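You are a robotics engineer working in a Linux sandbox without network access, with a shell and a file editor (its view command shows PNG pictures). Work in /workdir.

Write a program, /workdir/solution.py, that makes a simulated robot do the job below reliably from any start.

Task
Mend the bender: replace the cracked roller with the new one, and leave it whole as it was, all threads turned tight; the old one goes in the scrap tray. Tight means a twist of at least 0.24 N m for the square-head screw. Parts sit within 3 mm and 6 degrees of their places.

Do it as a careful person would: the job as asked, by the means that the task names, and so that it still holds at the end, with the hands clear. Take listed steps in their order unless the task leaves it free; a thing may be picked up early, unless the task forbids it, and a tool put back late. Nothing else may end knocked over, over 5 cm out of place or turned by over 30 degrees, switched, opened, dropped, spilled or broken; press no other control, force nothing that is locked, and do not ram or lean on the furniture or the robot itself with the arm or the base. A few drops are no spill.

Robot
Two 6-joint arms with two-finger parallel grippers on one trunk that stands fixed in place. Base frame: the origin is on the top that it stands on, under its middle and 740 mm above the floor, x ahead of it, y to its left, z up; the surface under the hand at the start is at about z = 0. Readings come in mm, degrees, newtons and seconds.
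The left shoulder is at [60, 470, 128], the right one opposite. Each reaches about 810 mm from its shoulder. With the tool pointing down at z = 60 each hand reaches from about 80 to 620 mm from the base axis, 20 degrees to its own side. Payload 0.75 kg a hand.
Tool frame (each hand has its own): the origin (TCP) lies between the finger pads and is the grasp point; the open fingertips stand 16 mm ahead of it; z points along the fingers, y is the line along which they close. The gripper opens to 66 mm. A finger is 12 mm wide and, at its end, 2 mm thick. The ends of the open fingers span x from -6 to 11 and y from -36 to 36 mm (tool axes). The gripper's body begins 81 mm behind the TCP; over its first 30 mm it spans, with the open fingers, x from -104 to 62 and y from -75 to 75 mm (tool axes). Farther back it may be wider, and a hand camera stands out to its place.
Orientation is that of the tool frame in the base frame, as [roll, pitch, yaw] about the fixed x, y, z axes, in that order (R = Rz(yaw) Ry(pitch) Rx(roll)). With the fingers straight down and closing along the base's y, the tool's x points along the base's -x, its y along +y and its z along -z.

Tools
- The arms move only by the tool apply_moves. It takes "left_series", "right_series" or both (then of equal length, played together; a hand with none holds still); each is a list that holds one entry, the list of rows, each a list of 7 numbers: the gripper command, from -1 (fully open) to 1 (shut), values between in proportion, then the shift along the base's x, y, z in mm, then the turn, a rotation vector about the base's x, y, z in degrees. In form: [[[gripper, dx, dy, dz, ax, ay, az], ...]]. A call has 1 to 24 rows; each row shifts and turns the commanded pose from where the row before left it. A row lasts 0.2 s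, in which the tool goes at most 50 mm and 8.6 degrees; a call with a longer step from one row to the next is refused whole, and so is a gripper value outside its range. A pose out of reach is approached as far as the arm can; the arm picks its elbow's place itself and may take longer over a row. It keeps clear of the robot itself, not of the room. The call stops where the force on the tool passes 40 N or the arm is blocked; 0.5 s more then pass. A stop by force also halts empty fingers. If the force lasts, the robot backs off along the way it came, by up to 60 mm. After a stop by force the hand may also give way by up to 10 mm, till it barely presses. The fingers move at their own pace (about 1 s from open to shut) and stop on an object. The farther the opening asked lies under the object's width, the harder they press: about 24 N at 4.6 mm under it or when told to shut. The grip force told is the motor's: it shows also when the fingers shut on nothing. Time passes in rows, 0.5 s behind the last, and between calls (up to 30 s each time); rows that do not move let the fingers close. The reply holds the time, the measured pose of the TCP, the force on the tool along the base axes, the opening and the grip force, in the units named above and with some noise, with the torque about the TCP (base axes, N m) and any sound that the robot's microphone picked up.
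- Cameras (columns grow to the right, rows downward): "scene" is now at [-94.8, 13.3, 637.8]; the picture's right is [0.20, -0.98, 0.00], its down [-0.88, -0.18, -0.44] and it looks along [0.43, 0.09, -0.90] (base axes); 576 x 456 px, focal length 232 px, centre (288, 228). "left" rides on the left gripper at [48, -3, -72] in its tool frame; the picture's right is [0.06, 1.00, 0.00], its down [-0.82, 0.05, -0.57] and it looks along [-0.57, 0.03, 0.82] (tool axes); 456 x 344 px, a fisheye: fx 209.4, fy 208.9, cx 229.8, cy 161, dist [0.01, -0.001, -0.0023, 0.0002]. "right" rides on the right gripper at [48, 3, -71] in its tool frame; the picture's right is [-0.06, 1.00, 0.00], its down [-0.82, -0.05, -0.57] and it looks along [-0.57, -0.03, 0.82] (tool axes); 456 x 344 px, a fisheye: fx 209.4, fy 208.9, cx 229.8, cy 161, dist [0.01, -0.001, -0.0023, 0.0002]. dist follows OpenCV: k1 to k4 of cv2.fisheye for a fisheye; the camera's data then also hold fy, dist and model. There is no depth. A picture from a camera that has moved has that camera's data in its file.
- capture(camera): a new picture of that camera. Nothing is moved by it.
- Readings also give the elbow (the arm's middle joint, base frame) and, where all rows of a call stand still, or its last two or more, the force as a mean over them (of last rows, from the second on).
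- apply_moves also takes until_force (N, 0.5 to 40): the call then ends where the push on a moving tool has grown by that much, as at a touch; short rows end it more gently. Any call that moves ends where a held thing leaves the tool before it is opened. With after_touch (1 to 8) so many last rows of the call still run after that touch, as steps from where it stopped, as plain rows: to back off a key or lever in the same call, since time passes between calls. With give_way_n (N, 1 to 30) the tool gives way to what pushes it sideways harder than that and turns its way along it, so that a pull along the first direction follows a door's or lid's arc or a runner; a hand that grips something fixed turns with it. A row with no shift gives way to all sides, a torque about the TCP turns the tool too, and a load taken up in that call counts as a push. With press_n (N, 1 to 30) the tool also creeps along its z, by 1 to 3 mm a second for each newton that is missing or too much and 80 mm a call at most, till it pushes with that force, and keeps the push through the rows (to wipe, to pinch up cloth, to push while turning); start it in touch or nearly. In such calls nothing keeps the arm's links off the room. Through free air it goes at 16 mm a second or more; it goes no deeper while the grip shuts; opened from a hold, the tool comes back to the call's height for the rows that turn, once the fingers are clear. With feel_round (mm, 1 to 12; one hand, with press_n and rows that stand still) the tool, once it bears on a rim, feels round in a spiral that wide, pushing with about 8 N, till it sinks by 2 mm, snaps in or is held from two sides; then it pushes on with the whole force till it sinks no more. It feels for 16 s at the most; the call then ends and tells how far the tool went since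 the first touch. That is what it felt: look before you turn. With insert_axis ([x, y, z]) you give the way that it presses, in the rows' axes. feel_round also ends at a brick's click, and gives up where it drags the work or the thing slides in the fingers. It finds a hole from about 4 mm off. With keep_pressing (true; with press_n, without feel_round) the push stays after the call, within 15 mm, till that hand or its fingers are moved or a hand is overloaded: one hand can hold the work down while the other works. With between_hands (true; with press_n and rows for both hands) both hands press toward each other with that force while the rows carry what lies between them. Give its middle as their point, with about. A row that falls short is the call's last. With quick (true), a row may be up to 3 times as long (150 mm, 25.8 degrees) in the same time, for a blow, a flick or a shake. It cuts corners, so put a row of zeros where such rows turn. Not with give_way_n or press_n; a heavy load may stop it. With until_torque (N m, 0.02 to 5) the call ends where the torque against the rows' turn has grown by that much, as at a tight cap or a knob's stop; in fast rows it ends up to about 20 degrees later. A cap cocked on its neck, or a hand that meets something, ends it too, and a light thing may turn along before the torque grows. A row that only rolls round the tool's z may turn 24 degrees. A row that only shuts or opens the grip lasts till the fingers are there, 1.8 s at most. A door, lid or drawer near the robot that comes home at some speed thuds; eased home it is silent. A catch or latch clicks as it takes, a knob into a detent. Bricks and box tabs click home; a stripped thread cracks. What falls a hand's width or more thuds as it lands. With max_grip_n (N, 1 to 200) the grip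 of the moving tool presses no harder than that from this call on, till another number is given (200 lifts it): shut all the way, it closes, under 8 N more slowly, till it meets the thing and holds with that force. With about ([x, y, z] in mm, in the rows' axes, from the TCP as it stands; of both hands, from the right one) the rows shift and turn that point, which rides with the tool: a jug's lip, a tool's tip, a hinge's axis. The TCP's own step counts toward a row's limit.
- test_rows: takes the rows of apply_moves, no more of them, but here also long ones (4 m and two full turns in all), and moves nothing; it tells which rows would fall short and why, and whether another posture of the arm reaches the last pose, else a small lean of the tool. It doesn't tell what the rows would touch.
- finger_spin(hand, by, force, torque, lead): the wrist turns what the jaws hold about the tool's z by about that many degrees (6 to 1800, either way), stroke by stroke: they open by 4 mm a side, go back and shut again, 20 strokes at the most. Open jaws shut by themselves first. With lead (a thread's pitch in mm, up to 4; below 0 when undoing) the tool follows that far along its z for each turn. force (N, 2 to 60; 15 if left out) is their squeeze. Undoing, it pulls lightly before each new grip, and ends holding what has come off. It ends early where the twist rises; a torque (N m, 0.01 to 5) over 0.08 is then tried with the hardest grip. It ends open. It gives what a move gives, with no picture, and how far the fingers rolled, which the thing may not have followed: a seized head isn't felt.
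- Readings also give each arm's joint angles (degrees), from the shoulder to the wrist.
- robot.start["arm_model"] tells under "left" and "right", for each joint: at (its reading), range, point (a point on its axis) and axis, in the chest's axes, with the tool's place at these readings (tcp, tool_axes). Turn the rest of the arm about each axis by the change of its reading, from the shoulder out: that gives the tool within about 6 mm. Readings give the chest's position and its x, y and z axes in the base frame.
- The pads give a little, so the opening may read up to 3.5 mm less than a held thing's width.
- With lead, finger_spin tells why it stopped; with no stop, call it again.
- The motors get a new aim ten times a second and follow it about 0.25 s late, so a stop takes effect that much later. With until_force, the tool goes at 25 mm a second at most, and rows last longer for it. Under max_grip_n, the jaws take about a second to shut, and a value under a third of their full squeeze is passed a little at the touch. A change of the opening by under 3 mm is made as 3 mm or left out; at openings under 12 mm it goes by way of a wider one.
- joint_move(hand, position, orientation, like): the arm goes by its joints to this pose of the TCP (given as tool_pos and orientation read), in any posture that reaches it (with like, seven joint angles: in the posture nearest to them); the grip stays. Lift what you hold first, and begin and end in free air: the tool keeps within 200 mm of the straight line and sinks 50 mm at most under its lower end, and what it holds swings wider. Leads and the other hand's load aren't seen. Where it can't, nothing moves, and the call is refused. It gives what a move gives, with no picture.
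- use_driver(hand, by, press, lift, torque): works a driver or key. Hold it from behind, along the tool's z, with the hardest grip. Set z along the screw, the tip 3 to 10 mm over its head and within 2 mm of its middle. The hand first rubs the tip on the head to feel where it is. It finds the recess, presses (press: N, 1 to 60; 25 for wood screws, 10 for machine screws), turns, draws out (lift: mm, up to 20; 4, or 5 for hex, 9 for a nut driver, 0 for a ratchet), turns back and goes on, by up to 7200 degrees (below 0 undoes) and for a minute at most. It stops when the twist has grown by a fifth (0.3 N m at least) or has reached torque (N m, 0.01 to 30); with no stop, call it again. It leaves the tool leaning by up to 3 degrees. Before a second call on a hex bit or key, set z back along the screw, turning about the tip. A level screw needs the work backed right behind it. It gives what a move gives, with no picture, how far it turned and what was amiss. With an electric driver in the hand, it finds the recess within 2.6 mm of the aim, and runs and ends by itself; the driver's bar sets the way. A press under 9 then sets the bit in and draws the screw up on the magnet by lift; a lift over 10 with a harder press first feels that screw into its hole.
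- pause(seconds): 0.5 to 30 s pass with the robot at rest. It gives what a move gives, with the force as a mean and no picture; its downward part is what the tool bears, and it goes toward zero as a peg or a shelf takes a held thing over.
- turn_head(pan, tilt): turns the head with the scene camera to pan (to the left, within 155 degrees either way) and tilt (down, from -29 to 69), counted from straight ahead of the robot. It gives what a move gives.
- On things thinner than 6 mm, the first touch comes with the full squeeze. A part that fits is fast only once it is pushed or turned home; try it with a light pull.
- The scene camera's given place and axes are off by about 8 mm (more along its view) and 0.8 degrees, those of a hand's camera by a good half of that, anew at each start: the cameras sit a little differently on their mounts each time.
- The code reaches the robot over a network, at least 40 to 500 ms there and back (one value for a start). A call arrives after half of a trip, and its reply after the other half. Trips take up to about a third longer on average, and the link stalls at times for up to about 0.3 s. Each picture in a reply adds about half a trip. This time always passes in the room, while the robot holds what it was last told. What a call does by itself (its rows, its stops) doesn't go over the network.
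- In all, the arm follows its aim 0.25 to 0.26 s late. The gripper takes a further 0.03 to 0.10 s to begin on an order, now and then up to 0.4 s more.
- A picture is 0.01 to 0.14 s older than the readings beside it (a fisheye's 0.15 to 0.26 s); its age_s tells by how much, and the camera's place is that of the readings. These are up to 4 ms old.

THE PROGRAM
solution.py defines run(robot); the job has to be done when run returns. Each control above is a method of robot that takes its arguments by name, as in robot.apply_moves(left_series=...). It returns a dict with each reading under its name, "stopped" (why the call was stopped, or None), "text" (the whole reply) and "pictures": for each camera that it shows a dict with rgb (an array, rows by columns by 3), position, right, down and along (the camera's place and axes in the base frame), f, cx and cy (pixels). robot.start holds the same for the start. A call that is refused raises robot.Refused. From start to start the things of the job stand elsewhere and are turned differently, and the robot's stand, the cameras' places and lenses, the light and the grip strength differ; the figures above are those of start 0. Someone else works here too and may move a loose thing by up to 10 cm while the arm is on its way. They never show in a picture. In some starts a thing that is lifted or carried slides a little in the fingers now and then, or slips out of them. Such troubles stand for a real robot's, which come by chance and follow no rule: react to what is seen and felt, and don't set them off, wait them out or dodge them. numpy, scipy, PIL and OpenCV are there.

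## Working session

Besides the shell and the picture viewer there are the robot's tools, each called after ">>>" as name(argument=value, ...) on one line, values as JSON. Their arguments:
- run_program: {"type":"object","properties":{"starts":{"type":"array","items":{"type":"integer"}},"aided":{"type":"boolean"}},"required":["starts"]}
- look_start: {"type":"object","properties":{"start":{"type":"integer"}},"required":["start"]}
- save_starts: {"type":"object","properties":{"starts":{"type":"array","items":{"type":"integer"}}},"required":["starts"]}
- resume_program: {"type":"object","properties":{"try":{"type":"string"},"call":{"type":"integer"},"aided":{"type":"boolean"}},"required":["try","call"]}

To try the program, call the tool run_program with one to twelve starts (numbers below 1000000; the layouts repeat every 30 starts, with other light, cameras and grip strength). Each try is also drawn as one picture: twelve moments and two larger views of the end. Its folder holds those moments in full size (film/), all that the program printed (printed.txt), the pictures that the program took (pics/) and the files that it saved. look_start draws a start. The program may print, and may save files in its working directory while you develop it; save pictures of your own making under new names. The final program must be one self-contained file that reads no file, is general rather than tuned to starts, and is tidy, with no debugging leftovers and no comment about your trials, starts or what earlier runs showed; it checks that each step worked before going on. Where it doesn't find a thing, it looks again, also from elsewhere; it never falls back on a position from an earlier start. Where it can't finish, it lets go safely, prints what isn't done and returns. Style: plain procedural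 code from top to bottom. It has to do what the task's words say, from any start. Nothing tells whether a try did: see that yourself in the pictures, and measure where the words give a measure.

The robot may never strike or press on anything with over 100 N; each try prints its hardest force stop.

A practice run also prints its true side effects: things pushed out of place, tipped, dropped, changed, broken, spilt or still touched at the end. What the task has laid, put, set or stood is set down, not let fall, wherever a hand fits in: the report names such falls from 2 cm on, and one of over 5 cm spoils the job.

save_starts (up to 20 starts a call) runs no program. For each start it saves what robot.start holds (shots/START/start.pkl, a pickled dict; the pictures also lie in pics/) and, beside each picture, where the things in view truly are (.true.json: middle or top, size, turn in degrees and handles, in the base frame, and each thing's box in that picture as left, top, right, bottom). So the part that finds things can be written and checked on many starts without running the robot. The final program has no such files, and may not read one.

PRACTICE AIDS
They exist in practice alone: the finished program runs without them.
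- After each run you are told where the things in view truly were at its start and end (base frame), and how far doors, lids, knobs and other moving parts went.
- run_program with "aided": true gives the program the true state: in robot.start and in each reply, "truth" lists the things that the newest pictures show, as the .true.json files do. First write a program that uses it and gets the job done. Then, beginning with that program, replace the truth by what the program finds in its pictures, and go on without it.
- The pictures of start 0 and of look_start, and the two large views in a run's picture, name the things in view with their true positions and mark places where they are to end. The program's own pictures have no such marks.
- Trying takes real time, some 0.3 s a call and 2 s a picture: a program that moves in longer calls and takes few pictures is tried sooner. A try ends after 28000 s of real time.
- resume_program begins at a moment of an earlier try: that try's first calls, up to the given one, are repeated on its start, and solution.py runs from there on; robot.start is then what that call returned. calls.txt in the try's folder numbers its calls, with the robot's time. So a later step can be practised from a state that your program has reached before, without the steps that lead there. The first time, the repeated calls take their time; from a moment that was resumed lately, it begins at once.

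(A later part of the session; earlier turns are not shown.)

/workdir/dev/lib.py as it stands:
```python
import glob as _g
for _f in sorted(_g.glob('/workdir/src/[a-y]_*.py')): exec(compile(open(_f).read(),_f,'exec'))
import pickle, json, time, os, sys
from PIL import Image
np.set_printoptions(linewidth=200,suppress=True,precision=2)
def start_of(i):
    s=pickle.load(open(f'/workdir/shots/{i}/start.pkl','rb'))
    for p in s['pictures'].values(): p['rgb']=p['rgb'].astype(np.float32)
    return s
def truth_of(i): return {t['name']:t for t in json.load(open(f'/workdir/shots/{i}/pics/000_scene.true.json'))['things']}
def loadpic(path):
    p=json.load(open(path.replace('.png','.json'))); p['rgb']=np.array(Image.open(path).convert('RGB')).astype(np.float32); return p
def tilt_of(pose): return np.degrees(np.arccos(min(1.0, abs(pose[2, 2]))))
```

```bash
cd /workdir && sed -n 350,700p src/g_job.py; cat dev/drive.py; cat dev/build.py
```

```text
    set_jaws(arm, 17)
    let_go(arm, 48)


def put_lever_back(shop):
    arm = find_lever(shop)
    if lies_at(shop.lever, shop.bench, 2.8, 9):
        if abs(carry(np.linalg.inv(shop.bench) @ shop.lever, (0, -95, 0))[0]) < 1.5 + 0.1 * shop.attempt:
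            return True
        straighten_lever(shop, arm)
    elif lift_lever(shop, arm):
        hover = shop.bench @ frame((0, -0.5, 21))
        check_grip(arm, BAR_WIDTH, put(arm, lifted(hover, 4), 10.0))
        see_held_lever(shop, arm)
        line_up(arm, hover, 34, BAR_WIDTH, lambda: see_held_lever(shop, arm))
        for along in (0, 6, -5, 3, 0):         # sliding to and fro takes the eye off the post's rim
            check_grip(arm, BAR_WIDTH, put(arm, shop.bench @ frame((0, along, -1)), 4.0))
            note('slide', (held_pose(arm) - shop.bench)[:3, 3], arm)
        shop.lever = shop.bench
        let_go(arm, 48)
    return False


# ---------------------------------------------------------------- the rollers

ROLLER_WIDTH = 49.8
ROLLER_THICKNESS = 21.8
ROLLER_POINTS = np.vstack([25 * outward(np.arange(0.0, 360, 45)), np.zeros(3)])


def middle_of(roller):
    return carry(roller, 11 * UP)


def leans(roller):
    return roller[2, 2] < np.cos(np.radians(20))


def clears_faces(grip, roller):
    """Whether jaws in this pose would shut across the roller's round side."""
    return abs(grip[:3, 1] @ roller[:3, 2]) < 0.2


def roller_grips(pose, lean=0):
    middle = middle_of(pose) + (-2 if leans(pose) else 2) * UP
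    grips = [pointing_down(middle, heading) @ frame(turn=(0, lean, 0)) @ frame((-2, 0, -10)) for heading in range(0, 360, 15)]
    return [grip for grip in grips if clears_faces(grip, pose)]


def choose_grip(shop, age, goal):
    """The arm and the grip for the roller: upright, and by an arm that also reaches the goal, if that can be."""
    things = obstacles(shop, without=[age])
    able = [arm for arm in shop.arms if best_pose(shop, [arm], roller_grips(goal), things)]
    takers = [arm for arm in able if arm is not shop.giver]
    for arms, leans, near in ((takers, [0], things), (able, [0], things), (shop.arms, [0], things),
                              (shop.arms, [-20, 20], things), (shop.arms, [-35, 35], things), (shop.arms, [0], tall_things(shop))):
        grips = [grip for lean in leans for grip in roller_grips(shop.rollers[age], lean)]
        fresh = [grip for grip in grips if all(abs(wrap(heading_of(grip) - blind)) > 35 for blind in shop.blind[-2:])]
        choice = best_pose(shop, arms, fresh, near) or best_pose(shop, arms, grips, near)
        if choice:
            return choice
    raise Trouble(f"no hand gets at the {age} roller")


def roller_sights(shop, picture, age, near):
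    """One reading of the picture after another, the surest first."""
    heights = (0, 6, 12, 22, 34, 46)
    yield see_roller(picture, age, near, 125, heights, 2, 0.45)
    yield see_leaning_roller(picture, age, near)
    yield see_roller(picture, age, near, 125, heights, 2)
    yield see_roller_on_rim(shop, picture, age, near)


def see_lying_roller(shop, arm, age):
    """Measure the roller under the hand; returns how far it is from where it was thought to be."""
    picture, near = without_disc(look(shop, arm), shop.lever), frame(middle_of(shop.rollers[age]) * (1, 1, 0))
    pose = next((sight for sight in roller_sights(shop, picture, age, near) if sight is not None), None)
    if pose is None:
        shop.blind.append(heading_of(tool_pose(arm)))
        raise Trouble(f"the {arm.name} hand's camera does not find the {age} roller")
    shop.rollers[age] = pose
    return level_gap(frame(middle_of(pose)), near)


def hemmed_in(shop, age):
    """Whether the roller stands on its rim with no room for a finger before or behind it."""
    roller = shop.rollers[age]
    fingers = middle_of(roller) + np.outer((-35, 35), unit(np.cross(roller[:3, 2], UP))) - 8 * UP
    return roller[2, 2] < 0.3 and elbow_room(fingers, obstacles(shop, without=[age])) < 15


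def pull_clear(shop, age, goal):
    """Pinch a hemmed-in roller by the top of its faces, and stand it in the open."""
    middle, axis = middle_of(shop.rollers[age]), shop.rollers[age][:3, 2]
    heading = np.degrees(np.arctan2(axis[1], axis[0]))
    pinches = [pointing_down(middle + 28 * UP, heading + side) @ frame((-2, 0, 0)) for side in (-90, 90)]
    choice = best_pose(shop, shop.arms, pinches, tall_things(shop))
    if not choice:
        raise Trouble(f"no hand gets at the {age} roller")
    arm, pinch = choice
    set_jaws(use(shop, arm), OPENING)
    travel(arm, within_reach(arm, lifted(pinch, 70)))
    if see_lying_roller(shop, arm, age) < 12 and hemmed_in(shop, age):
        set_jaws(arm, 44)
        shut_on_roller(shop, arm, age, moved(pinch, middle_of(shop.rollers[age]) - middle), ROLLER_THICKNESS)
        note('PINCHED', age, arm)
        arm.held = frame(middle_of(arm.held), (0, 180, 0)) @ frame((0, 0, -25))
        hand_over(shop, arm, age, goal)


def go_over_roller(shop, age, goal):
    """Find the things on the table anew and bring an open hand just over the roller; returns the arm and its grip."""
    shop.tray, shop.key = search_table(shop, "tray"), search_table(shop, "key", needed=False)
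    for name in shop.loose:
        pose = search_table(shop, name, needed=name == age)
        shop.rollers.update({} if pose is None else {name: pose})
    for _ in range(5):
        arm, grip = choose_grip(shop, age, goal())
        set_jaws(use(shop, arm), OPENING)
        travel(arm, within_reach(arm, lifted(grip, 115)))
        for from_near in (False, True, True):
            before = shop.rollers[age]
            error = see_lying_roller(shop, arm, age)
            if hemmed_in(shop, age):
                pull_clear(shop, age, goal())
                break
            grip = moved(grip, middle_of(shop.rollers[age]) - middle_of(before))
            grip = lifted(grip, max(0.0, 20 - grip[2, 3]))
            room = elbow_room(carry(grip, hand_points(OPENING)), obstacles(shop, without=[age]))
            if error > 20 or room <= 0 or not clears_faces(grip, shop.rollers[age]):
                break
            check_way(arm, go(arm, lifted(grip, 45)))
            if from_near and error < 6:
                return arm, grip
    raise Trouble(f"no grip is found on the {age} roller")


def see_held_roller(shop, arm, age, tilt=4.0):
    """Measure how the roller sits in the jaws; returns whether it shows near where it was."""
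    picture = look(shop, arm)
    pose = see_roller(picture, age, held_pose(arm), 46, (-10, -5, 0, 5), tilt)
    if pose is not None:
        arm.held = np.linalg.inv(tool_pose(arm)) @ pose
    return pose is not None


def foothold(roller):
    """What to stand upright for a roller held aslant: as nearly its face as the hand can lean. It then settles on that."""
    slant = wrap(np.degrees(np.arctan2(roller[0, 2], roller[2, 2])) - 8, 180) + 8
    lean = np.clip(slant, -30, 45)
    return frame(middle_of(roller), (0, 180 + lean, 0)) @ frame((0, 0, -outward(abs(slant - lean)) @ (11, 25, 0)))


def shut_on_roller(shop, arm, age, grip, span):
    settle_within(arm, lifted(grip, 26), 2.0)
    come_down(arm, grip)
    check_grip(arm, span, set_jaws(arm, 0))
    arm.held, arm.load, arm.span = np.linalg.inv(tool_pose(arm)) @ shop.rollers[age], 2.8, span
    shop.loose.add(age)


def take_roller(shop, arm, age, grip):
    shut_on_roller(shop, arm, age, grip, ROLLER_WIDTH)
    if leans(shop.rollers[age]):
        arm.held = foothold(arm.held)
    else:
        see_held_roller(shop, arm, age, 0.5)


def pose_to_place(shop, arm, age, place):
    """The tool pose with the most room that stands the held roller on this place; None if there is none."""
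    poses = [place @ frame(turn=(0, 0, heading)) @ np.linalg.inv(arm.held) for heading in range(0, 360, 15)]
    choice = best_pose(shop, [arm], poses, obstacles(shop, without=[age]))
    return choice and choice[1]


def carry_roller(shop, arm, age, end):
    """Lift the roller and carry it to just over this tool pose."""
    points = np.vstack([hand_points(arm.span), carry(arm.held, ROLLER_POINTS)])
    way = low_way(arm, end, points, obstacles(shop, without=[age]))
    for extra in (0, 6):
        check_grip(arm, arm.span, go(arm, lifted(way[0], extra), 6.0))
        if tool_pose(arm)[2, 3] > way[0][2, 3] - 5:
            break
    check_grip(arm, arm.span, follow(arm, way_through(arm, way[1:])))
    see_held_roller(shop, arm, age)


def upright(arm, place):
    """The held roller's pose when it stands on this place, turned as it is now."""
    return frame(place[:3, 3], (0, 0, heading_of(held_pose(arm))))


def set_roller_down(shop, arm, age, place):
    place = upright(arm, place)
    check_grip(arm, arm.span, put(arm, lifted(place, 10)))
    check_grip(arm, arm.span, put(arm, lifted(place, -3), 4.0))
    note('down', held_pose(arm)[:3, 3], arm)
    shop.rollers[age] = place
    let_go(arm, 62, 45)


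def hand_over(shop, giver, age, goal):
    """Set the held roller down where the other arm reaches it too, near the way to the goal."""
    shop.giver, taker = giver, next(arm for arm in shop.arms if arm is not giver)
    things, here = obstacles(shop, without=[age]), shop.rollers[age]
    places = [frame((x, y, 0)) for x in range(110, 400, 20) for y in range(-80, 81, 20)]
    for place in sorted(places, key=lambda p: level_gap(p, here) + level_gap(p, goal) + abs(p[1, 3])):
        if elbow_room(carry(place, ROLLER_POINTS), things) > 22 and best_pose(shop, [taker], roller_grips(place), things):
            end = pose_to_place(shop, giver, age, place)
            if end is not None:
                carry_roller(shop, giver, age, end)
                return set_roller_down(shop, giver, age, place)
    raise Trouble("there is no place to hand the roller over")


def in_tray(shop, pose):
    return (np.abs((np.linalg.inv(shop.tray) @ pose)[:2, 3]) < (58, 43)).all()


def scrap_old_roller(shop):
    if "old" in shop.loose:
        shop.tray, shop.rollers["old"] = search_table(shop, "tray"), search_table(shop, "old")
        if in_tray(shop, shop.rollers["old"]):
            return True
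    arm, grip = go_over_roller(shop, "old", lambda: lifted(shop.tray, 4))
    take_roller(shop, arm, "old", grip)
    for _ in range(3):
        floor = lifted(shop.tray, 4)
        end = pose_to_place(shop, arm, "old", floor)
        if end is None or leans(shop.rollers["old"]):
            hand_over(shop, arm, "old", floor)
            return False
        carry_roller(shop, arm, "old", lifted(end, 44))
        shop.tray = see_tray(look(shop, arm), shop.tray)
        if level_gap(shop.tray, floor) < 20:
            set_roller_down(shop, arm, "old", floor)
            return False
    raise Trouble("the scrap tray does not stay put")


def lower_over_post(shop, arm, seat):
    """Line the held roller up with the post and slide it down; returns whether it went on."""
    for nudge in STAR:
        target = moved(seat, 2 * nudge)
        if posture(arm, lifted(target, 47) @ np.linalg.inv(arm.held), 14) is None:
            break
        seen = line_up(arm, lifted(target, 43), 0, ROLLER_WIDTH, lambda: see_held_roller(shop, arm, "new"))
        for slide in STAR:
            check_grip(arm, ROLLER_WIDTH, put(arm, moved(target, 3 * slide + 26 * UP), 4.0))
            note('slide', (held_pose(arm) - seat)[:3, 3], arm)
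            if held_pose(arm)[2, 3] < POST_TOP - 4.5:
                break
        swivelled = (not see_held_roller(shop, arm, "new") and seen) or held_pose(arm)[2, 2] < np.cos(np.radians(8))
        note('mouth', (held_pose(arm) - seat)[:3, 3], arm, swivelled)
        if held_pose(arm)[2, 3] < POST_TOP - 3.5 and not swivelled:
            for push in (2, 7):
                check_grip(arm, ROLLER_WIDTH, put(arm, lifted(target, -push)))
                note('seat', (held_pose(arm) - seat)[:3, 3], arm)
                if held_pose(arm)[2, 3] < seat[2, 3] + 3:
                    break
            return True
        check_grip(arm, ROLLER_WIDTH, put(arm, lifted(target, 47)))
        if swivelled:
            break
    return False


def fit_new_roller(shop):
    def is_seated():
        return level_gap(shop.rollers["new"], seat) < 3 and shop.rollers["new"][2, 3] < PLATE_TOP + 4

    seat = lifted(shop.bench, PLATE_TOP)
    shop.backdrop = shop.backdrop or next(table_views(shop, False))
    arm, grip = go_over_roller(shop, "new", lambda: seat)
    if is_seated():
        return True
    take_roller(shop, arm, "new", grip)
    end = pose_to_place(shop, arm, "new", seat)
    if end is None or leans(shop.rollers["new"]):
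        hand_over(shop, arm, "new", seat)
        return False
    carry_roller(shop, arm, "new", end)
    if not lower_over_post(shop, arm, upright(arm, seat)):
        hand_over(shop, arm, "new", seat)
        return False
    shop.rollers["new"] = seat
    let_go(arm, 62, 60)
    see_lying_roller(shop, arm, "new")
    return is_seated()


# ---------------------------------------------------------------- the job

STEPS = [("find the bender", survey, 3),        # what is to be done, how, and in how many attempts at the most
         ("undo the screw", undo_screw, 6),
         ("take the lever off", take_lever_off, 8),
         ("put the cracked roller in the scrap tray", scrap_old_roller, 12),
         ("fit the new roller", fit_new_roller, 12),
         ("put the lever back", put_lever_back, 12),
         ("run the screw in", run_screw_in, 9),
         ("tighten the screw", tighten_screw, 10)]


def keep_trying(shop, step, attempts):
    """Run a step till it has seen or felt that it is done."""
    shop.setbacks = 0
    for shop.attempt in range(attempts):
        try:
            if step(shop):
                return True
        except (Trouble, shop.robot.Refused) as trouble:
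            print(f"Setback: {trouble}.")
            note_trouble(trouble)
            shop.setbacks += 1
            for arm in shop.arms:
                with suppress(Trouble, shop.robot.Refused):
                    free_hand(arm)
                arm.in_step = False
    return False


def run(robot):
    shop = SimpleNamespace(robot=robot, arms=[make_arm(robot, "left"), make_arm(robot, "right")], head=None,
                           gains={}, blind=[], giver=None, backdrop=None, scene_error=np.zeros(3), undone=0.0, loose={"new"})
    for done, (_, step, attempts) in enumerate(STEPS):
        if not keep_trying(shop, step, attempts):
            print("Not done:", "; ".join(what for what, _, _ in STEPS[done:]) + ".")
            break
    else:
        print("The bender is mended.")
    for arm in shop.arms:
        with suppress(Trouble, robot.Refused):
            park(arm)
exec(open('/workdir/dev/lib.py').read())
exec(open('/workdir/dev/hooks.py').read())
import traceback
def note_look(shop,arm,count,before):
    META[-1].update(camera=tool_pose(arm)@arm.mount,tool=tool_pose(arm),n=count,bench=shop.bench,width=arm.width)
    jump=((np.linalg.inv(shop.bench)@tool_pose(arm))-before)[:3,3]
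    if count and (count<60 or np.abs(jump).max()>3): note('look n',count,'jump',jump)
    BENCH[0]=shop.bench
BENCH=[None]; TB=[None]; SL=open('settle.txt','a')
def note_settle(arm,e,sense,pose): print(f'#{CALLS[0]}',arm.name,'e',e.round(2),'sense',sense,'sag',arm.sag.round(2),'xyz',(tool_pose(arm)-pose)[:3,3].round(1),'h',round(heading_of(pose)),'z',round(pose[2,3]),arm.load,file=SL,flush=True)
def note_part(name,pose,score,share):
    t=TRUTH.get({'old':'cracked roller','new':'new roller','disc':'cover disc','lever':'bending lever'}[name]); e=''
    if t:
        if TB[0] is None: TB[0]=frame(np.array(TRUTH['bending lever']['centre'])*[1,1,0]+[0,95,0])
        P=TB[0]@np.linalg.inv(BENCH[0])@pose
        if name=='lever':
            T=frame(t['centre'],(0,0,t['yaw']+90))@frame((0,95.25,-32)); T[2,3]=TRUTH['cover disc']['centre'][2]-50.5
            e=f"err {(carry(P,(0,0,32))-T[:3,3]-(0,0,32)).round(1)} yaw {wrap(heading_of(P)-heading_of(T)):.1f} tilt {tilt_of(P):.1f}/{t['tilt']}"
        else: e=f"err {(carry(P,(0,0,50.5 if name=='disc' else 11))-t['centre']).round(1)} tilt {tilt_of(P):.1f}/{t['tilt']}"
        if name=='disc': s=TRUTH['square-head screw']; e+=f" screw {np.array(s['centre'])-t['centre']} {s['tilt']}"
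    note(' see',name,(np.linalg.inv(BENCH[0])@pose)[:3,3],f'{score:.2f} {share:.2f}',e)
def note_trouble(e): note('TROUBLE',e,[f'{f.name}:{f.lineno}' for f in traceback.extract_tb(e.__traceback__)][1:])
def drive(robot,resume=None,first=0,until=99,hook=None):
    robot=Spy(robot)
    for t in robot.start.get('truth',[]) or []: TRUTH[t['name']]=t
    try:
        if resume: shop=revive(robot,f'/workdir/runs/{resume}/snap_{first}.pkl'); TB[0]=shop.TB
        else: shop = SimpleNamespace(robot=robot, arms=[make_arm(robot, "left"), make_arm(robot, "right")], head=None, gains={}, blind=[], giver=None, backdrop=None, scene_error=np.zeros(3), undone=0.0, loose={"new"})
        if TB[0] is None and 'bending lever' in TRUTH: TB[0]=frame(np.array(TRUTH['bending lever']['centre'])*[1,1,0]+[0,95,0])
        shop.TB=TB[0]
        if hook: hook(shop)
        for k,(what,step,n) in enumerate(STEPS):
            if k<first or k>=until: continue
            snapshot(shop,k)
            if not keep_trying(shop,step,n): print('NOT DONE',what); note('NOT DONE',what); break
        for arm in shop.arms:
            with suppress(Trouble,robot.Refused): park(arm)
        note('END')
    finally: dump()
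def breakaway(shop):
    arm = use(shop, nearest_arm(shop, shop.bench))
    middle = np.mean(stroke_ends(shop, arm))
    heading = middle + wrap(shop.flats - middle, 90)
    travel(arm, screw_grip(shop, heading - 12, 105))
    for _ in range(4):
        roll(arm, 3); note('free',arm)
    come_down_on_screw(shop, arm, screw_grip(shop, heading, TIGHT_GRIP + 0.5, 1.5), 0.8)
    set_jaws(arm, 0)
    for _ in range(20):
        roll(arm, 2); rest(arm); take_picture(shop.robot,arm.name); note('back',arm,TRUTH['square-head screw'])
    let_go(arm,40); return True
def mz(arm,n=4):
    t=[arm.torque[2]]
    for _ in range(n):
        r=arm.robot.pause(seconds=0.5); take_readings(arm,r); t.append(arm.torque[2])
    return np.array(t),r
def curve(shop):
    arm = use(shop, nearest_arm(shop, shop.bench))
    heading = np.mean(stroke_ends(shop, arm)); heading=90*round(heading/90)
    look_from(shop,arm, screw_grip(shop, heading, 125))
    for d in (-4,-4,4,4):
        roll(arm, d); t,r=mz(arm); note('free',d,t*100,round(t.mean(),3))
    come_down_on_screw(shop, arm, screw_grip(shop, heading, TIGHT_GRIP + 0.5, 1.5), 0.8)
    set_jaws(arm, 0)
    for d in [-4]*6+[4]*10+[-4]*10:
        roll(arm, d); h=heading_of(tool_pose(arm)); w=arm.width; t,r=mz(arm,7); take_picture(shop.robot,'scene'); note(d,t*100,f'h {h:.1f} {heading_of(tool_pose(arm)):.1f} w {w} {arm.width}',TRUTH['square-head screw']['yaw'])
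    let_go(arm,40); return True
def inject(robot,p=0.012,most=4,only=None):
    """fault injection for practice: open the jaws for a moment at random carrying rows"""
    global play
    rng=np.random.default_rng(int(abs(robot.start['pictures']['scene']['rgb'].astype(float).sum()))); plain=play; n=[0]
    def faulty(arm,poses,then_grip=None,**o):
        if arm.held is not None and arm.grip>0.9 and not o and then_grip is None and n[0]<most and arm.width>15 and (only is None or (arm.load>4)==(only=='lever')):
            hit=np.flatnonzero(rng.random(len(poses))<p)
            if len(hit):
                k=hit[0]+1; n[0]+=1
                s=plain(arm,poses[:k])
                if s: return s
                note('DROP',(np.linalg.inv(BENCH[0])@held_pose(arm))[:3,3],'lever' if arm.load>4 else 'roller',[x.function for x in inspect.stack()[3:6]])
                plain(arm,[arm.command],then_grip=1-2*min(66,arm.width+9)/66); plain(arm,[arm.command],then_grip=1.0)
                return plain(arm,poses[k:]) if poses[k:] else None
        return plain(arm,poses,then_grip,**o)
    play=faulty
def misalign(mm):
    """fault injection: the first line-up over the post is off along the tool's x"""
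    global lower_over_post
    plain=lower_over_post; n=[0]
    def faulty(shop,arm,seat):
        n[0]+=1
        if n[0]==1:
            note('MISALIGN',mm); shift=mm*tool_pose(arm)[:3,0]*(1,1,0)
            global STAR
            return plain(shop,arm,moved(seat,shift))
        return plain(shop,arm,seat)
    lower_over_post=faulty
def stand_up(robot,age,where=None):
    """fault injection: the first time, stand the roller on its rim at a random place"""
    rng=np.random.default_rng(int(abs(robot.start['pictures']['scene']['rgb'].astype(float).sum())))
    k=3 if age=='old' else 4; what,step,n=STEPS[k]; done=[]
    def faulty(shop):
        global roller_grips
        if done: return step(shop)
        done.append(1)
        if age=='new': shop.backdrop=next(table_views(shop,False))
        plain=roller_grips
        roller_grips=lambda pose,lean=0: plain(pose,32)
        try: arm,grip=go_over_roller(shop,age,lambda: shop.rollers[age])
        finally: roller_grips=plain
        take_roller(shop,arm,age,grip)
        note('lean x up',tool_pose(arm)[2,0])
        mid=middle_of(arm.held); u=arm.held[:3,2]; a=np.degrees(np.arctan2(u[0],u[2]))
        keep=arm.held; things=obstacles(shop,without=[age])
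        fake=frame(mid,(0,a+(82 if tool_pose(arm)[2,0]>0 else -82),0))@frame((0,0,-27))
        for _ in range(400):
            on=(where or rng.choice(['table','plate']))=='plate'
            place=shop.bench@frame((rng.uniform(-45,45),rng.uniform(-90,60),12)) if on else frame((rng.uniform(90,420),rng.uniform(-300,300),0))
            ts=[t for t in things if t[3]>12] if on else things
            if elbow_room(carry(place,ROLLER_POINTS),ts)<4: continue
            poses=[place@frame(turn=(0,0,rng.uniform(0,360)))@np.linalg.inv(fake) for _ in range(3)]
            c=best_pose(shop,[arm],poses,things)
            if c: break
        note('STAND',place[:3,3],on)
        arm.held=fake
        global see_held_roller
        sh=see_held_roller; see_held_roller=lambda *a: False
        try:
            carry_roller(shop,arm,age,c[1]); place=upright(arm,place)
            put(arm,lifted(place,8)); put(arm,lifted(place,-4),3.0); let_go(arm,66,60)
        finally: see_held_roller=sh
        raise Trouble('injected')
    STEPS[k]=(what,faulty,n)
def drop_about(robot,age,times,kinds=('post','post','post','edge','tray','stop','rest')):
    """fault injection: let the roller go over something that it may come to lean on"""
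    rng=np.random.default_rng(int(abs(robot.start['pictures']['scene']['rgb'].astype(float).sum()))+len(age)+ord(age[0]))
    k=3 if age=='old' else 4; what,step,n=STEPS[k]; left=[times]
    def faulty(shop):
        if not left[0]: return step(shop)
        if age=='new': shop.backdrop=shop.backdrop or next(table_views(shop,False))
        goal=lifted(shop.bench,PLATE_TOP)
        arm,grip=go_over_roller(shop,age,lambda: goal)
        take_roller(shop,arm,age,grip)
        note('TAKEN',age,f'tilt {tilt_of(shop.rollers[age]):.0f}',arm)
        if leans(shop.rollers[age]):
            hand_over(shop,arm,age,goal); return False
        for _ in range(60):
            kind=rng.choice(kinds); w=outward(rng.uniform(0,360)); sg=rng.choice([-1,1])
            if kind=='post': place=shop.bench@frame(rng.uniform(13,27)*w+(0,0,52))
            elif kind=='edge': place=shop.bench@frame((-65-rng.uniform(2,16),rng.uniform(-100,20),rng.uniform(20,50)))
            elif kind=='tray': place=shop.tray@frame((rng.uniform(-40,40),sg*(58+rng.uniform(3,16)),44) if rng.random()<.5 else (sg*(73+rng.uniform(3,16)),rng.uniform(-30,30),44))
            elif kind=='stop': place=shop.bench@frame((-46+rng.uniform(10,22),rng.uniform(50,66),52))
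            else: place=shop.bench@frame((rng.uniform(-28,-8),-120+sg*rng.uniform(10,20),56))
            end=pose_to_place(shop,arm,age,place)
            if end is not None: break
        else:
            hand_over(shop,arm,age,goal); return False
        carry_roller(shop,arm,age,end); put(arm,upright(arm,place))
        note('LETFALL',age,kind); left[0]-=1
        set_jaws(arm,66); go(arm,within_reach(arm,lifted(tool_pose(arm),60)),10.0); arm.held,arm.load=None,0.0
        take_picture(shop,arm.name); note('LIES',age,kind,TRUTH.get('cracked roller' if age=='old' else 'new roller'))
        raise Trouble('injected')
    def bounded(shop):
        if seen[0]!=left[0]: seen[:]=[left[0],0]
        seen[1]+=1
        if seen[1]>(7 if left[0] else 9): raise SystemError('stuck')
        return faulty(shop)
    seen=[times,0]
    STEPS[k]=(what,bounded,60)
import glob,re
txt=[]
for f in sorted(glob.glob('/workdir/src/[a-y]_*.py')):
    s=open(f).read()
    s=''.join(l for l in s.splitlines(True) if not re.match(r'\s*note(_\w+)?\(',l))
    txt.append(s.strip('\n'))
s='\n\n\n'.join(txt)+'\n'
s=s.replace('    count = 0\n','')
s=re.sub(r'\n{4,}','\n\n\n',s)
open('/workdir/dev/final.py','w').write(s)
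print(len(s.splitlines()),'lines; longest',max(map(len,s.splitlines())))
```

```bash
cd /workdir && tail -40 runs/066_start305/log.txt | cut -c1-260; echo; tail -30 runs/066_start305/calls.txt | cut -c1-260
```

```text
#662 1112s  see new [236.7 -66.8  43.3] 0.18 0.24 err [ 98.9 -16.7  30.3] tilt 1.0/90
#662 1112s  see new [138.8 -57.5  25. ] 0.78 105.00 err [-2.   3.1  1. ] tilt 90.0/90
#666 1122s TAKEN new tilt 90 [right [341.8   1.8  33.5] z[-0.  0.] h-75 F[-3. -7. -1.] M0.00 w48.1]
#671 1130s  see new [121.  -35.7  17.4] 0.25 0.57 err [-31.6  14.8 -16. ] tilt 15.7/136
#673 1134s down [351.    0.8   3. ] [right [383.5 -19.3  33.4] z[-40.1  27.3] h-17 F[-1. -2.  1.] M0.10 w48.1]
#678 1145s spot tray [325.6 243.7   0. ] 85.0
#679 1145s spot key [ 320.9 -145.1    0. ] 75.0
#680 1145s spot new [382. -22.   0.] 0.0
#681 1145s spot old [325. 231.   0.] 0.0
#685 1153s  see new [182.3 -62.5  -1.6] 0.81 0.90 err [ 3.1  0.3 -1.6] tilt 1.4/180
#689 1159s  see new [179.4 -64.9   3. ] 0.70 0.87 err [ 0.1 -1.7  3. ] tilt 1.7/180
#695 1168s  see new [179.2 -65.8   2.3] 0.61 0.81 err [-0.  -1.7  2.3] tilt 1.2/180
#695 1168s TAKEN new tilt 2 [right [387.  -17.6  27. ] z[-0. -0.] h-120 F[ 1.  1. -0.] M-0.02 w48.9]
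#701 1177s look n 104 jump [3.8 5.8 2.2]
#701 1177s  see new [ -10.8 -134.5   66.9] 0.65 0.84 err [ 0.7 -0.3  1.9] tilt 2.8/179
#702 1179s LETFALL new rest
#705 1182s LIES new rest [21.0, -73.0, 24.0] yaw -79.0 tilt 90
#705 1182s TROUBLE injected ['bounded:165', 'faulty:160']
#709 1188s spot tray [325.6 243.7   0. ] 85.0
#710 1188s spot key [ 320.9 -145.1    0. ] 75.0
#711 1188s spot new None None
#714 1192s spot new None None
#717 1196s spot new None None
#720 1200s spot new None None
#726 1211s spot new None None
#733 1227s spot new None None
#739 1240s spot new None None
#744 1248s spot new None None
#748 1254s gain 0.7052003 [ 25. -72.  40.]
#749 1254s spot old [325. 228.   0.] 0.0
#751 1260s TEXT left hand out of reach, approached as far as the arm can: row 14 (row 14: the arm would meet the robot's body; short by 35.0 mm and 7.0 degrees)
#751 1260s TROUBLE it found no way there; nothing moved ['bounded:165', 'faulty:137', 'fit_new_roller:624', 'go_over_roller:469', 'travel:222', 'follow:136', 'play:111', 'get_in_step:123', 'g:19', 'call:67', '_answer:53']
#751 1260s TROUBLE it found no way there; nothing moved ['bounded:165', 'faulty:137', 'fit_new_roller:624', 'go_over_roller:462', 'search_table:81', 'table_views:64', 'park:15', 'travel:218', 'get_in_step:123', 'g:19', 'call:67', '_answer:53']
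#751 1260s TROUBLE it found no way there; nothing moved ['bounded:165', 'faulty:137', 'fit_new_roller:624', 'go_over_roller:462', 'search_table:81', 'table_views:64', 'park:15', 'travel:218', 'get_in_step:123', 'g:19', 'call:67', '_answer:53']
#751 1260s TROUBLE it found no way there; nothing moved ['bounded:165', 'faulty:137', 'fit_new_roller:624', 'go_over_roller:462', 'search_table:81', 'table_views:64', 'park:15', 'travel:218', 'get_in_step:123', 'g:19', 'call:67', '_answer:53']
#751 1260s TROUBLE it found no way there; nothing moved ['bounded:165', 'faulty:137', 'fit_new_roller:624', 'go_over_roller:462', 'search_table:81', 'table_views:64', 'park:15', 'travel:218', 'get_in_step:123', 'g:19', 'call:67', '_answer:53']
#751 1260s TROUBLE it found no way there; nothing moved ['bounded:165', 'faulty:137', 'fit_new_roller:624', 'go_over_roller:462', 'search_table:81', 'table_views:64', 'park:15', 'travel:218', 'get_in_step:123', 'g:19', 'call:67', '_answer:53']
#751 1260s TROUBLE it found no way there; nothing moved ['bounded:165', 'faulty:137', 'fit_new_roller:624', 'go_over_roller:462', 'search_table:81', 'table_views:64', 'park:15', 'travel:218', 'get_in_step:123', 'g:19', 'call:67', '_answer:53']
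#751 1260s TROUBLE it found no way there; nothing moved ['bounded:165', 'faulty:137', 'fit_new_roller:624', 'go_over_roller:462', 'search_table:81', 'table_views:64', 'park:15', 'travel:218', 'get_in_step:123', 'g:19', 'call:67', '_answer:53']
#751 1260s TROUBLE it found no way there; nothing moved ['bounded:165', 'faulty:137', 'fit_new_roller:624', 'go_over_roller:462', 'search_table:81', 'table_views:64', 'park:15', 'travel:218', 'get_in_step:123', 'g:19', 'call:67', '_answer:53']

722 1202.7 s joint_move
723 1208.3 s apply_moves
724 1209.4 s apply_moves
725 1210.7 s pause
726 1210.9 s capture
727 1217.0 s apply_moves
728 1218.1 s apply_moves
729 1219.3 s apply_moves
730 1224.8 s apply_moves
731 1225.7 s apply_moves
732 1227.0 s pause
733 1227.2 s capture
734 1233.4 s apply_moves
735 1234.5 s apply_moves
736 1235.6 s apply_moves
737 1238.4 s apply_moves
738 1239.6 s pause
739 1239.9 s capture
740 1243.1 s apply_moves
741 1244.2 s apply_moves
742 1247.0 s apply_moves
743 1248.4 s pause
744 1248.7 s capture
745 1251.9 s apply_moves
746 1253.2 s turn_head
747 1254.5 s pause
748 1254.7 s capture
749 1255.1 s capture
750 1256.6 s apply_moves
751 1260.1 s apply_moves
```

```bash
cd /workdir && for s in 308 309 310; do echo == $s; tail -45 runs/066_start$s/log.txt | cut -c1-230; done
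```

```text
== 308
#591 1009s  see new [ -20.2 -103.5   36.9] 0.41 0.38 err [ -2.  -12.7  11.9] tilt 1.3/90
#591 1009s  see new [   2.1 -104.8   37. ] 0.61 165.00 err [  9.5 -10.9   1. ] tilt 90.0/90
#594 1018s TROUBLE the right fingers stand on something ['bounded:165', 'faulty:140', 'go_over_roller:474', 'pull_clear:454', 'shut_on_roller:505', 'come_down:29']
#600 1027s spot tray [249.5 237.7   0. ] 105.0
#601 1027s spot key [ 404.5 -319.6    0. ] 120.0
#602 1027s spot new None None
#605 1032s spot new None None
#608 1036s spot new None None
#611 1040s spot new None None
#617 1051s spot new None None
#624 1068s spot new None None
#630 1082s spot new None None
#635 1091s spot new None None
#639 1097s gain 0.70838374 [247. -99.  40.]
#640 1097s spot old [253. 225.   0.] 0.0
#645 1108s  see new [ -21.  -102.7   34. ] 0.42 0.30 err [ -4.  -11.2   8. ] tilt 2.1/90
#645 1108s  see new [ -19.3 -105.9   42.7] -1.00 0.39 err [-3.3 -8.1 14.2] tilt 39.3/90
#645 1108s  see new [ -21.  -102.7   34. ] 0.42 0.30 err [ -4.  -11.2   8. ] tilt 2.1/90
#645 1108s  see new [   1.1 -104.5   37. ] 0.62 165.00 err [  7.5 -10.6   0. ] tilt 90.0/90
#651 1117s  see new [ -20.  -104.1   38.9] 0.40 0.42 err [ -3.  -13.1  12.9] tilt 0.4/90
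#651 1117s  see new [ -16.8 -125.4   59.7] -1.00 0.45 err [  1.4 -24.   26. ] tilt 72.3/90
#651 1117s  see new [ -20.  -104.1   38.9] 0.40 0.42 err [ -3.  -13.1  12.9] tilt 0.4/90
#651 1117s  see new [   2.1 -104.8   37. ] 0.60 165.00 err [  8.5 -10.9   0. ] tilt 90.0/90
#654 1126s TROUBLE the right fingers stand on something ['bounded:165', 'faulty:140', 'go_over_roller:474', 'pull_clear:454', 'shut_on_roller:505', 'come_down:29']
#660 1135s spot tray [249.5 237.7   0. ] 105.0
#661 1135s spot key [ 400.4 -318.5    0. ] 120.0
#662 1135s spot new None None
#665 1140s spot new None None
#668 1145s spot new None None
#671 1149s spot new None None
#677 1160s spot new None None
#684 1177s spot new None None
#690 1190s spot new None None
#695 1199s spot new None None
#699 1206s gain 0.7179042 [247. -99.  40.]
#700 1206s spot old [253. 228.   0.] 0.0
#705 1216s  see new [ -20.7 -102.4   34. ] 0.39 0.32 err [ -3.9 -11.    8. ] tilt 2.1/90
#705 1216s  see new [ -17.2 -119.3   32.1] -1.00 0.39 err [  0.8 -17.9  -1.6] tilt 72.8/90
#705 1216s  see new [ -20.7 -102.4   34. ] 0.39 0.32 err [ -3.9 -11.    8. ] tilt 2.1/90
#705 1216s  see new [   1.4 -103.6   37. ] 0.61 165.00 err [ 7.8 -9.6  0. ] tilt 90.0/90
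#710 1224s  see new [ -19.4 -103.2   37.5] 0.39 0.43 err [ -2.4 -12.2  11.5] tilt 0.4/90
#710 1224s  see new [ -18.9 -102.9   37.3] -1.00 0.44 err [ -2.2 -12.   11.3] tilt 1.9/90
#710 1224s  see new [ -19.4 -103.2   37.5] 0.39 0.43 err [ -2.4 -12.2  11.5] tilt 0.4/90
#710 1224s  see new [   2.1 -104.8   37. ] 0.60 165.00 err [  8.5 -10.9   0. ] tilt 90.0/90
#713 1233s TROUBLE the right fingers stand on something ['bounded:165', 'faulty:140', 'go_over_roller:474', 'pull_clear:454', 'shut_on_roller:505', 'come_down:29']
== 309
#363 486s  see old [ -42.5 -147.3   10.7] 0.94 0.73 err [ 0.1 -0.5 -1.3] tilt 2.0/180
#368 494s look n 87 jump [-2.6 -0.3 -3.3]
#368 494s  see old [ -42.  -148.1    9.1] 0.94 0.79 err [ 0.7 -1.2 -2.9] tilt 1.9/180
#372 498s look n 72 jump [5.4 0.  0.7]
#372 498s  see old [ -42.3 -148.6   10.2] 0.86 0.68 err [ 0.5 -1.7 -1.8] tilt 1.1/180
#375 503s TROUBLE the right fingers stand on something ['bounded:165', 'faulty:137', 'scrap_old_roller:576', 'take_roller:512', 'shut_on_roller:505', 'come_down:29']
#381 510s spot tray [313.2 318.    0. ] 100.0
#382 510s spot old [ 271. -102.    0.] 0.0
#383 510s spot tray [313.2 318.    0. ] 100.0
#384 510s spot key [ 299.3 -342.1    0. ] 105.0
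#385 510s spot old [ 271. -102.    0.] 0.0
#386 510s spot new [ 138. -166.    0.] 0.0
#391 520s look n 153 jump [-2.7  2.2  3.9]
#391 520s  see old [ -42.6 -147.2   10.5] 0.94 0.76 err [ 0.1 -0.5 -1.6] tilt 2.1/180
#396 527s look n 88 jump [-2.6 -1.1 -3.6]
#396 527s  see old [ -41.7 -148.2    8.4] 0.93 0.80 err [ 0.9 -1.4 -3.6] tilt 2.3/180
#399 530s look n 74 jump [5.8 0.2 0.9]
#399 530s  see old [ -42.5 -148.4   10.4] 0.86 0.66 err [ 0.4 -1.6 -1.6] tilt 0.9/180
#402 535s TROUBLE the right fingers stand on something ['bounded:165', 'faulty:137', 'scrap_old_roller:576', 'take_roller:512', 'shut_on_roller:505', 'come_down:29']
#408 543s spot tray [313.2 318.    0. ] 100.0
#409 543s spot old [ 271. -102.    0.] 0.0
#410 543s spot tray [313.2 318.    0. ] 100.0
#411 543s spot key [ 299.3 -342.1    0. ] 105.0
#412 543s spot old [ 271. -102.    0.] 0.0
#413 543s spot new [ 138. -166.    0.] 0.0
#418 552s look n 138 jump [0.1 1.7 5. ]
#418 552s  see old [ -42.4 -147.5   12.2] 0.95 0.72 err [ 0.4 -0.6  0.2] tilt 1.3/180
#423 559s look n 89 jump [-5.5 -0.2 -3.8]
#423 559s  see old [ -41.8 -148.2    8.7] 0.92 0.78 err [ 0.8 -1.4 -3.3] tilt 2.1/180
#427 564s look n 72 jump [5.8 1.  1.2]
#427 564s  see old [ -42.3 -148.5   10.3] 0.85 0.59 err [ 0.5 -1.8 -1.7] tilt 1.3/180
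#430 569s TROUBLE the right fingers stand on something ['bounded:165', 'faulty:137', 'scrap_old_roller:576', 'take_roller:512', 'shut_on_roller:505', 'come_down:29']
#436 576s spot tray [313.2 318.    0. ] 100.0
#437 576s spot old [ 271. -102.    0.] 0.0
#438 576s spot tray [313.2 318.    0. ] 100.0
#439 576s spot key [ 299.3 -342.1    0. ] 105.0
#440 576s spot old [271. -99.   0.] 0.0
#441 576s spot new [ 138. -166.    0.] 0.0
#446 585s look n 146 jump [-2.6  2.2  3.8]
#446 585s  see old [ -42.8 -147.4   10.7] 0.94 0.74 err [-0.  -0.5 -1.3] tilt 1.3/180
#451 592s look n 91 jump [-2.2 -1.2 -3.7]
#451 592s  see old [ -41.6 -148.3    8.5] 0.95 0.78 err [ 1.  -1.5 -3.6] tilt 2.5/180
#454 596s look n 72 jump [5.7 0.7 1.1]
#454 596s  see old [ -42.5 -148.4   10.4] 0.86 0.66 err [ 0.4 -1.7 -1.6] tilt 1.9/180
#457 600s TROUBLE the right fingers stand on something ['bounded:165', 'faulty:137', 'scrap_old_roller:576', 'take_roller:512', 'shut_on_roller:505', 'come_down:29']
== 310
#729 1223s spot tray [351.2 267.7   0. ] 125.0
#730 1223s spot key [ 406.5 -186.1    0. ] 105.0
#731 1223s spot new [ 178. -206.    0.] 0.0
#732 1223s spot old [292.  63.   0.] 0.0
#736 1234s  see old [26.7 27.1 -5.1] 0.20 0.22 err [  3.8   2.  -31.1] tilt 0.5/90
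#736 1234s  see old [30.3 31.6  2.4] -1.00 0.27 err [  6.   -1.4 -27.2] tilt 47.5/90
#736 1234s  see old [26.7 27.1 -5.1] 0.20 0.22 err [  3.8   2.  -31.1] tilt 0.5/90
#736 1234s  see old [24.5 12.4 37. ] 0.84 95.00 err [ 0.6 -1.6  0. ] tilt 90.0/90
#742 1244s  see old [34.4 37.6 -0.8] 0.16 0.13 err [ 11.6  12.5 -26.8] tilt 1.0/90
#742 1244s  see old [21.7 41.9 29.1] -1.00 0.27 err [-1.1  7.4 -2.3] tilt 59.3/90
#742 1244s  see old [34.4 37.6 -0.8] 0.16 0.13 err [ 11.6  12.5 -26.8] tilt 1.0/90
#742 1244s  see old [21.4 14.2 37. ] 0.89 95.00 err [-2.5  0.2  0. ] tilt 90.0/90
#747 1253s  see old [22.7 30.3 16.1] 0.23 0.19 err [-0.3  5.3 -9.9] tilt 0.3/90
#747 1253s  see old [25.9  0.8 35.9] -1.00 0.30 err [  1.6 -13.6   1.7] tilt 74.7/90
#747 1253s  see old [22.7 30.3 16.1] 0.23 0.19 err [-0.3  5.3 -9.9] tilt 0.3/90
#747 1253s  see old [23.5 12.4 37. ] 0.81 95.00 err [-0.3 -1.7  0. ] tilt 90.0/90
#752 1263s  see old [29.2 15.   8.5] 0.17 0.11 err [  6.1 -10.  -17.5] tilt 0.5/90
#752 1263s  see old [24.2 42.3 28.6] -1.00 0.27 err [ 0.2  7.7 -3.1] tilt 61.6/90
#752 1263s  see old [29.2 15.   8.5] 0.17 0.11 err [  6.1 -10.  -17.5] tilt 0.5/90
#752 1263s  see old [21.4 14.2 37. ] 0.90 95.00 err [-2.5  0.2  0. ] tilt 90.0/90
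#757 1272s  see old [22.7 30.3 16.1] 0.23 0.18 err [-0.4  5.2 -9.9] tilt 0.3/90
#757 1272s  see old [32.4 26.9 -4.2] -1.00 0.32 err [  8.2  -5.7 -33.4] tilt 44.6/90
#757 1272s  see old [22.7 30.3 16.1] 0.23 0.18 err [-0.4  5.2 -9.9] tilt 0.3/90
#757 1272s  see old [23.5 12.4 37. ] 0.81 95.00 err [-0.3 -1.7  0. ] tilt 90.0/90
#762 1282s  see old [34.1 36.3  5.6] 0.17 0.09 err [ 11.1  11.3 -20.4] tilt 0.2/90
#762 1282s  see old [47.4 42.4 -8.7] -1.00 0.29 err [ 20.3   8.6 -40.6] tilt 62.1/90
#762 1282s  see old [34.1 36.3  5.6] 0.17 0.09 err [ 11.1  11.3 -20.4] tilt 0.2/90
#762 1282s  see old [21.4 14.2 37. ] 0.89 95.00 err [-2.5  0.2  0. ] tilt 90.0/90
#767 1292s  see old [25.6 24.6  6.2] 0.21 0.12 err [  2.6  -0.5 -19.8] tilt 0.5/90
#767 1292s  see old [21.6  5.7 37.4] -1.00 0.31 err [-0.5 -9.1  4.3] tilt 69.1/90
#767 1292s  see old [25.6 24.6  6.2] 0.21 0.12 err [  2.6  -0.5 -19.8] tilt 0.5/90
#767 1292s  see old [23.5 12.4 37. ] 0.81 95.00 err [-0.3 -1.7  0. ] tilt 90.0/90
#772 1301s  see old [33.2 36.4 10.4] 0.17 0.11 err [ 10.2  11.4 -15.6] tilt 0.1/90
#772 1301s  see old [ 39.3  12.4 -12. ] -1.00 0.25 err [ 16.7  -4.3 -41.8] tilt 49.1/90
#772 1301s  see old [33.2 36.4 10.4] 0.17 0.11 err [ 10.2  11.4 -15.6] tilt 0.1/90
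#772 1301s  see old [21.4 14.2 37. ] 0.89 95.00 err [-2.5  0.2  0. ] tilt 90.0/90
#777 1311s  see old [28.2 22.4 -6.2] 0.22 0.14 err [  5.2  -2.7 -32.2] tilt 0.9/90
#777 1311s  see old [28.3  0.5  4.2] -1.00 0.34 err [  6.1 -14.9 -27.5] tilt 61.2/90
#777 1311s  see old [28.2 22.4 -6.2] 0.22 0.14 err [  5.2  -2.7 -32.2] tilt 0.9/90
#777 1311s  see old [23.5 12.4 37. ] 0.81 95.00 err [-0.3 -1.7  0. ] tilt 90.0/90
#782 1320s  see old [33.5 37.4  3.5] 0.16 0.10 err [ 10.5  12.4 -22.5] tilt 0.4/90
#782 1320s  see old [20.7 41.6 29.3] -1.00 0.27 err [-1.5  7.2 -2.1] tilt 59.2/90
#782 1320s  see old [33.5 37.4  3.5] 0.16 0.10 err [ 10.5  12.4 -22.5] tilt 0.4/90
#782 1320s  see old [22.4 14.3 37. ] 0.90 95.00 err [-1.5  0.2  0. ] tilt 90.0/90
#782 1320s TROUBLE no grip is found on the old roller ['bounded:165', 'faulty:137', 'scrap_old_roller:575', 'go_over_roller:484']
```

```bash
cd /workdir && cat dev/t_show.py; python3 dev/t_show.py 066_start308:645 066_start308:651 066_start309:372 066_start310:747 2>&1 | tail -3
```

```text
exec(open('/workdir/dev/data.py').read())
ims=[]
for a in sys.argv[1:]:
    run,call=a.split(':'); call=int(call)
    M=pickle.load(open(f'/workdir/runs/{run}/meta.pkl','rb'))
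    m=[m for m in M if m['call']>=call and 'see_lying_roller' in m['stack']][0]
    im=cv2.resize(m['pic']['rgb'][0:260,70:390],None,fx=1.05,fy=1.05); cv2.putText(im,f"{run} {m['call']}",(4,14),0,.45,(255,255,0),1); ims.append(im)
sheet(ims,4)
```

View /workdir/pics/v1.png

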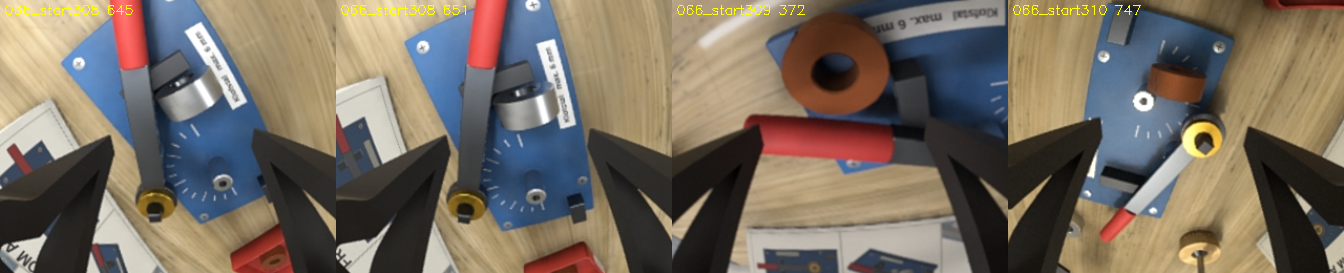

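```bash
cd /workdir && ls -t dev | head -20; cat dev/data.py | head -40; cat dev/hooks.py | head -60
```

```text
droptest_solution.py
drive.py
t_lean3.py
t_show.py
r_lean.py
t_lean2.py
t_lean.py
m2022.png
m2027.png
m2028.png
undo_driver_last.py
final_v7.py
driver_solution.py
final.py
t_rim.py
hooks.py
t_swivel.py
t_hand.py
t_false.py
brief.sh
exec(open('/workdir/dev/lib.py').read())
import glob
def records(pats):
    for pat in pats:
      for f in sorted(glob.glob(f'/workdir/runs/{pat}/meta.pkl')):
        for m in pickle.load(open(f,'rb')):
            m['run']=f.split('/')[-2]
            p=dict(m['pic']); p['rgb']=p['rgb'].astype(np.float32); p['camera']=m.get('camera',camera_pose(p))
            if m['name']!='scene':
                if 'tool' not in m: continue
                m['raw']=p['rgb']; p['rgb']=blank_fingers(p,np.linalg.inv(m['tool'])@m['camera'],m['width'])
            m['p']=p; yield m
def t_roller(m,age):
    t=m['truth'].get('cracked roller' if age=='old' else 'new roller')
    return None if t is None else frame(np.array(t['centre'])-[0,0,11])
def t_lever(m):
    t=m['truth']['bending lever']; return frame(t['centre'],(0,0,t['yaw']+90))@frame((0,95.25,-32))
def draw(m,pose,outline,scale=3,half=90,centre=None):
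    p=m['p']; pts=np.vstack([a[0] for a in outline((np.linalg.inv(pose)@p['camera'])[:3,3])]); px=pixels_of(p,p['camera'],carry(pose,pts))
    im=np.where(np.isnan(p['rgb']),m.get('raw',p['rgb'])*0.5+[40,0,40],p['rgb']); im=(255*(im/255)**0.7).astype(np.uint8); im=cv2.resize(im,None,fx=scale,fy=scale,interpolation=cv2.INTER_CUBIC)
    for x,y in (px+0.5)*scale-0.5:
        if abs(x)<5000 and abs(y)<5000: cv2.circle(im,(int(round(x)),int(round(y))),1,(0,255,0),-1)
    if half:
        c=((px.mean(0) if centre is None else pixels_of(p,p['camera'],carry(pose,centre)))*scale); im=cv2.getRectSubPix(im,(int(2*half*scale),int(2*half*scale)),(float(round(c[0]))+.5,float(round(c[1]))+.5))
    cv2.putText(im,f"{m['run']} {m['call']}",(4,14),0,.45,(255,255,0),1); return im
def sheet(ims,cols,out='/workdir/pics/v1.png'):
    h=max(i.shape[0] for i in ims); w=max(i.shape[1] for i in ims); S=np.zeros((h*((len(ims)+cols-1)//cols),w*cols,3),np.uint8)
    for k,i in enumerate(ims): S[k//cols*h:k//cols*h+i.shape[0],k%cols*w:k%cols*w+i.shape[1]]=i
    Image.fromarray(S).save(out)

def t_lever3(m):
    tr=m['truth']; tl=tr['bending lever']['tilt']; d=tr['cover disc']['centre'][2]-tr['bending lever']['centre'][2]-19
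    pitch=np.degrees((d+.7)/95) if tl else 0
    return frame(tr['bending lever']['centre'],(0,0,tr['bending lever']['yaw']+90))@frame(turn=(pitch,0,0))@frame((0,95.25,-32))
# dev logging: wraps the robot, keeps truth and per-picture data
import inspect
TRUTH={}; META=[]; CALLS=[0]; NOW=[0]
def note(*a):
    o=[]
    for x in a:
        if isinstance(x,SimpleNamespace):
            T=tool_pose(x); o.append(f"[{x.name} {T[:3,3].round(1)} z{(T[:2,2]*57.3).round(1)} h{heading_of(T):.0f} F{x.force.round(0)} M{x.torque[2]:.2f} w{x.width}]")
        elif isinstance(x,dict): o.append(f"{x.get('centre')} yaw {x.get('yaw')} tilt {x.get('tilt')}")
        elif isinstance(x,np.ndarray): o.append(str(x.round(1)))
        else: o.append(str(x))
    print(f'#{CALLS[0]} {NOW[0]:.0f}s',*o,file=LOG,flush=True)
LOG=open('log.txt','a')
class Spy:
    def __init__(s,r): s.r=r; s.start=r.start; s.Refused=r.Refused
    def __getattr__(s,n):
        f=getattr(s.r,n)
        def g(**k):
            out=f(**k); CALLS[0]+=1; NOW[0]=out.get('time_s',NOW[0])
            for t in out.get('truth',[]) or []: TRUTH[t['name']]=t
            if n=='capture':
                META.append(dict(call=CALLS[0],name=k['camera'],pic={a:(np.array(b,np.uint8) if a=='rgb' else b) for a,b in out['pictures'][k['camera']].items()},truth={t['name']:t for t in out.get('truth',[]) or []},stack=[x.function for x in inspect.stack()[1:8]]))
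            if out.get('stopped'): note('STOP',n,out['stopped'])
            for l in out.get('text','').split('\n'):
                if any(w in l.lower() for w in ('sound','heard','short','reach')): note('TEXT',l[:200])
            return out
        return g
def dump():
    pickle.dump(META,open('meta.pkl','wb'))
def snapshot(shop,tag):
    d=dict(vars(shop)); d.pop('robot'); d['giver']=None; d['arms']=[{k:v for k,v in vars(a).items() if k!='robot'} for a in shop.arms]
    pickle.dump((d,CALLS[0],dict(TRUTH)),open(f'snap_{tag}.pkl','wb')); note('SNAP',tag)
def revive(robot,path):
    d,CALLS[0],t=pickle.load(open(path,'rb')); TRUTH.update(t)
    d['arms']=[SimpleNamespace(robot=robot,**a) for a in d['arms']]
    d.setdefault('gains',{}); d.setdefault('giver',None); d.setdefault('backdrop',None); d.setdefault('blind',[]); return SimpleNamespace(robot=robot,**d)
```

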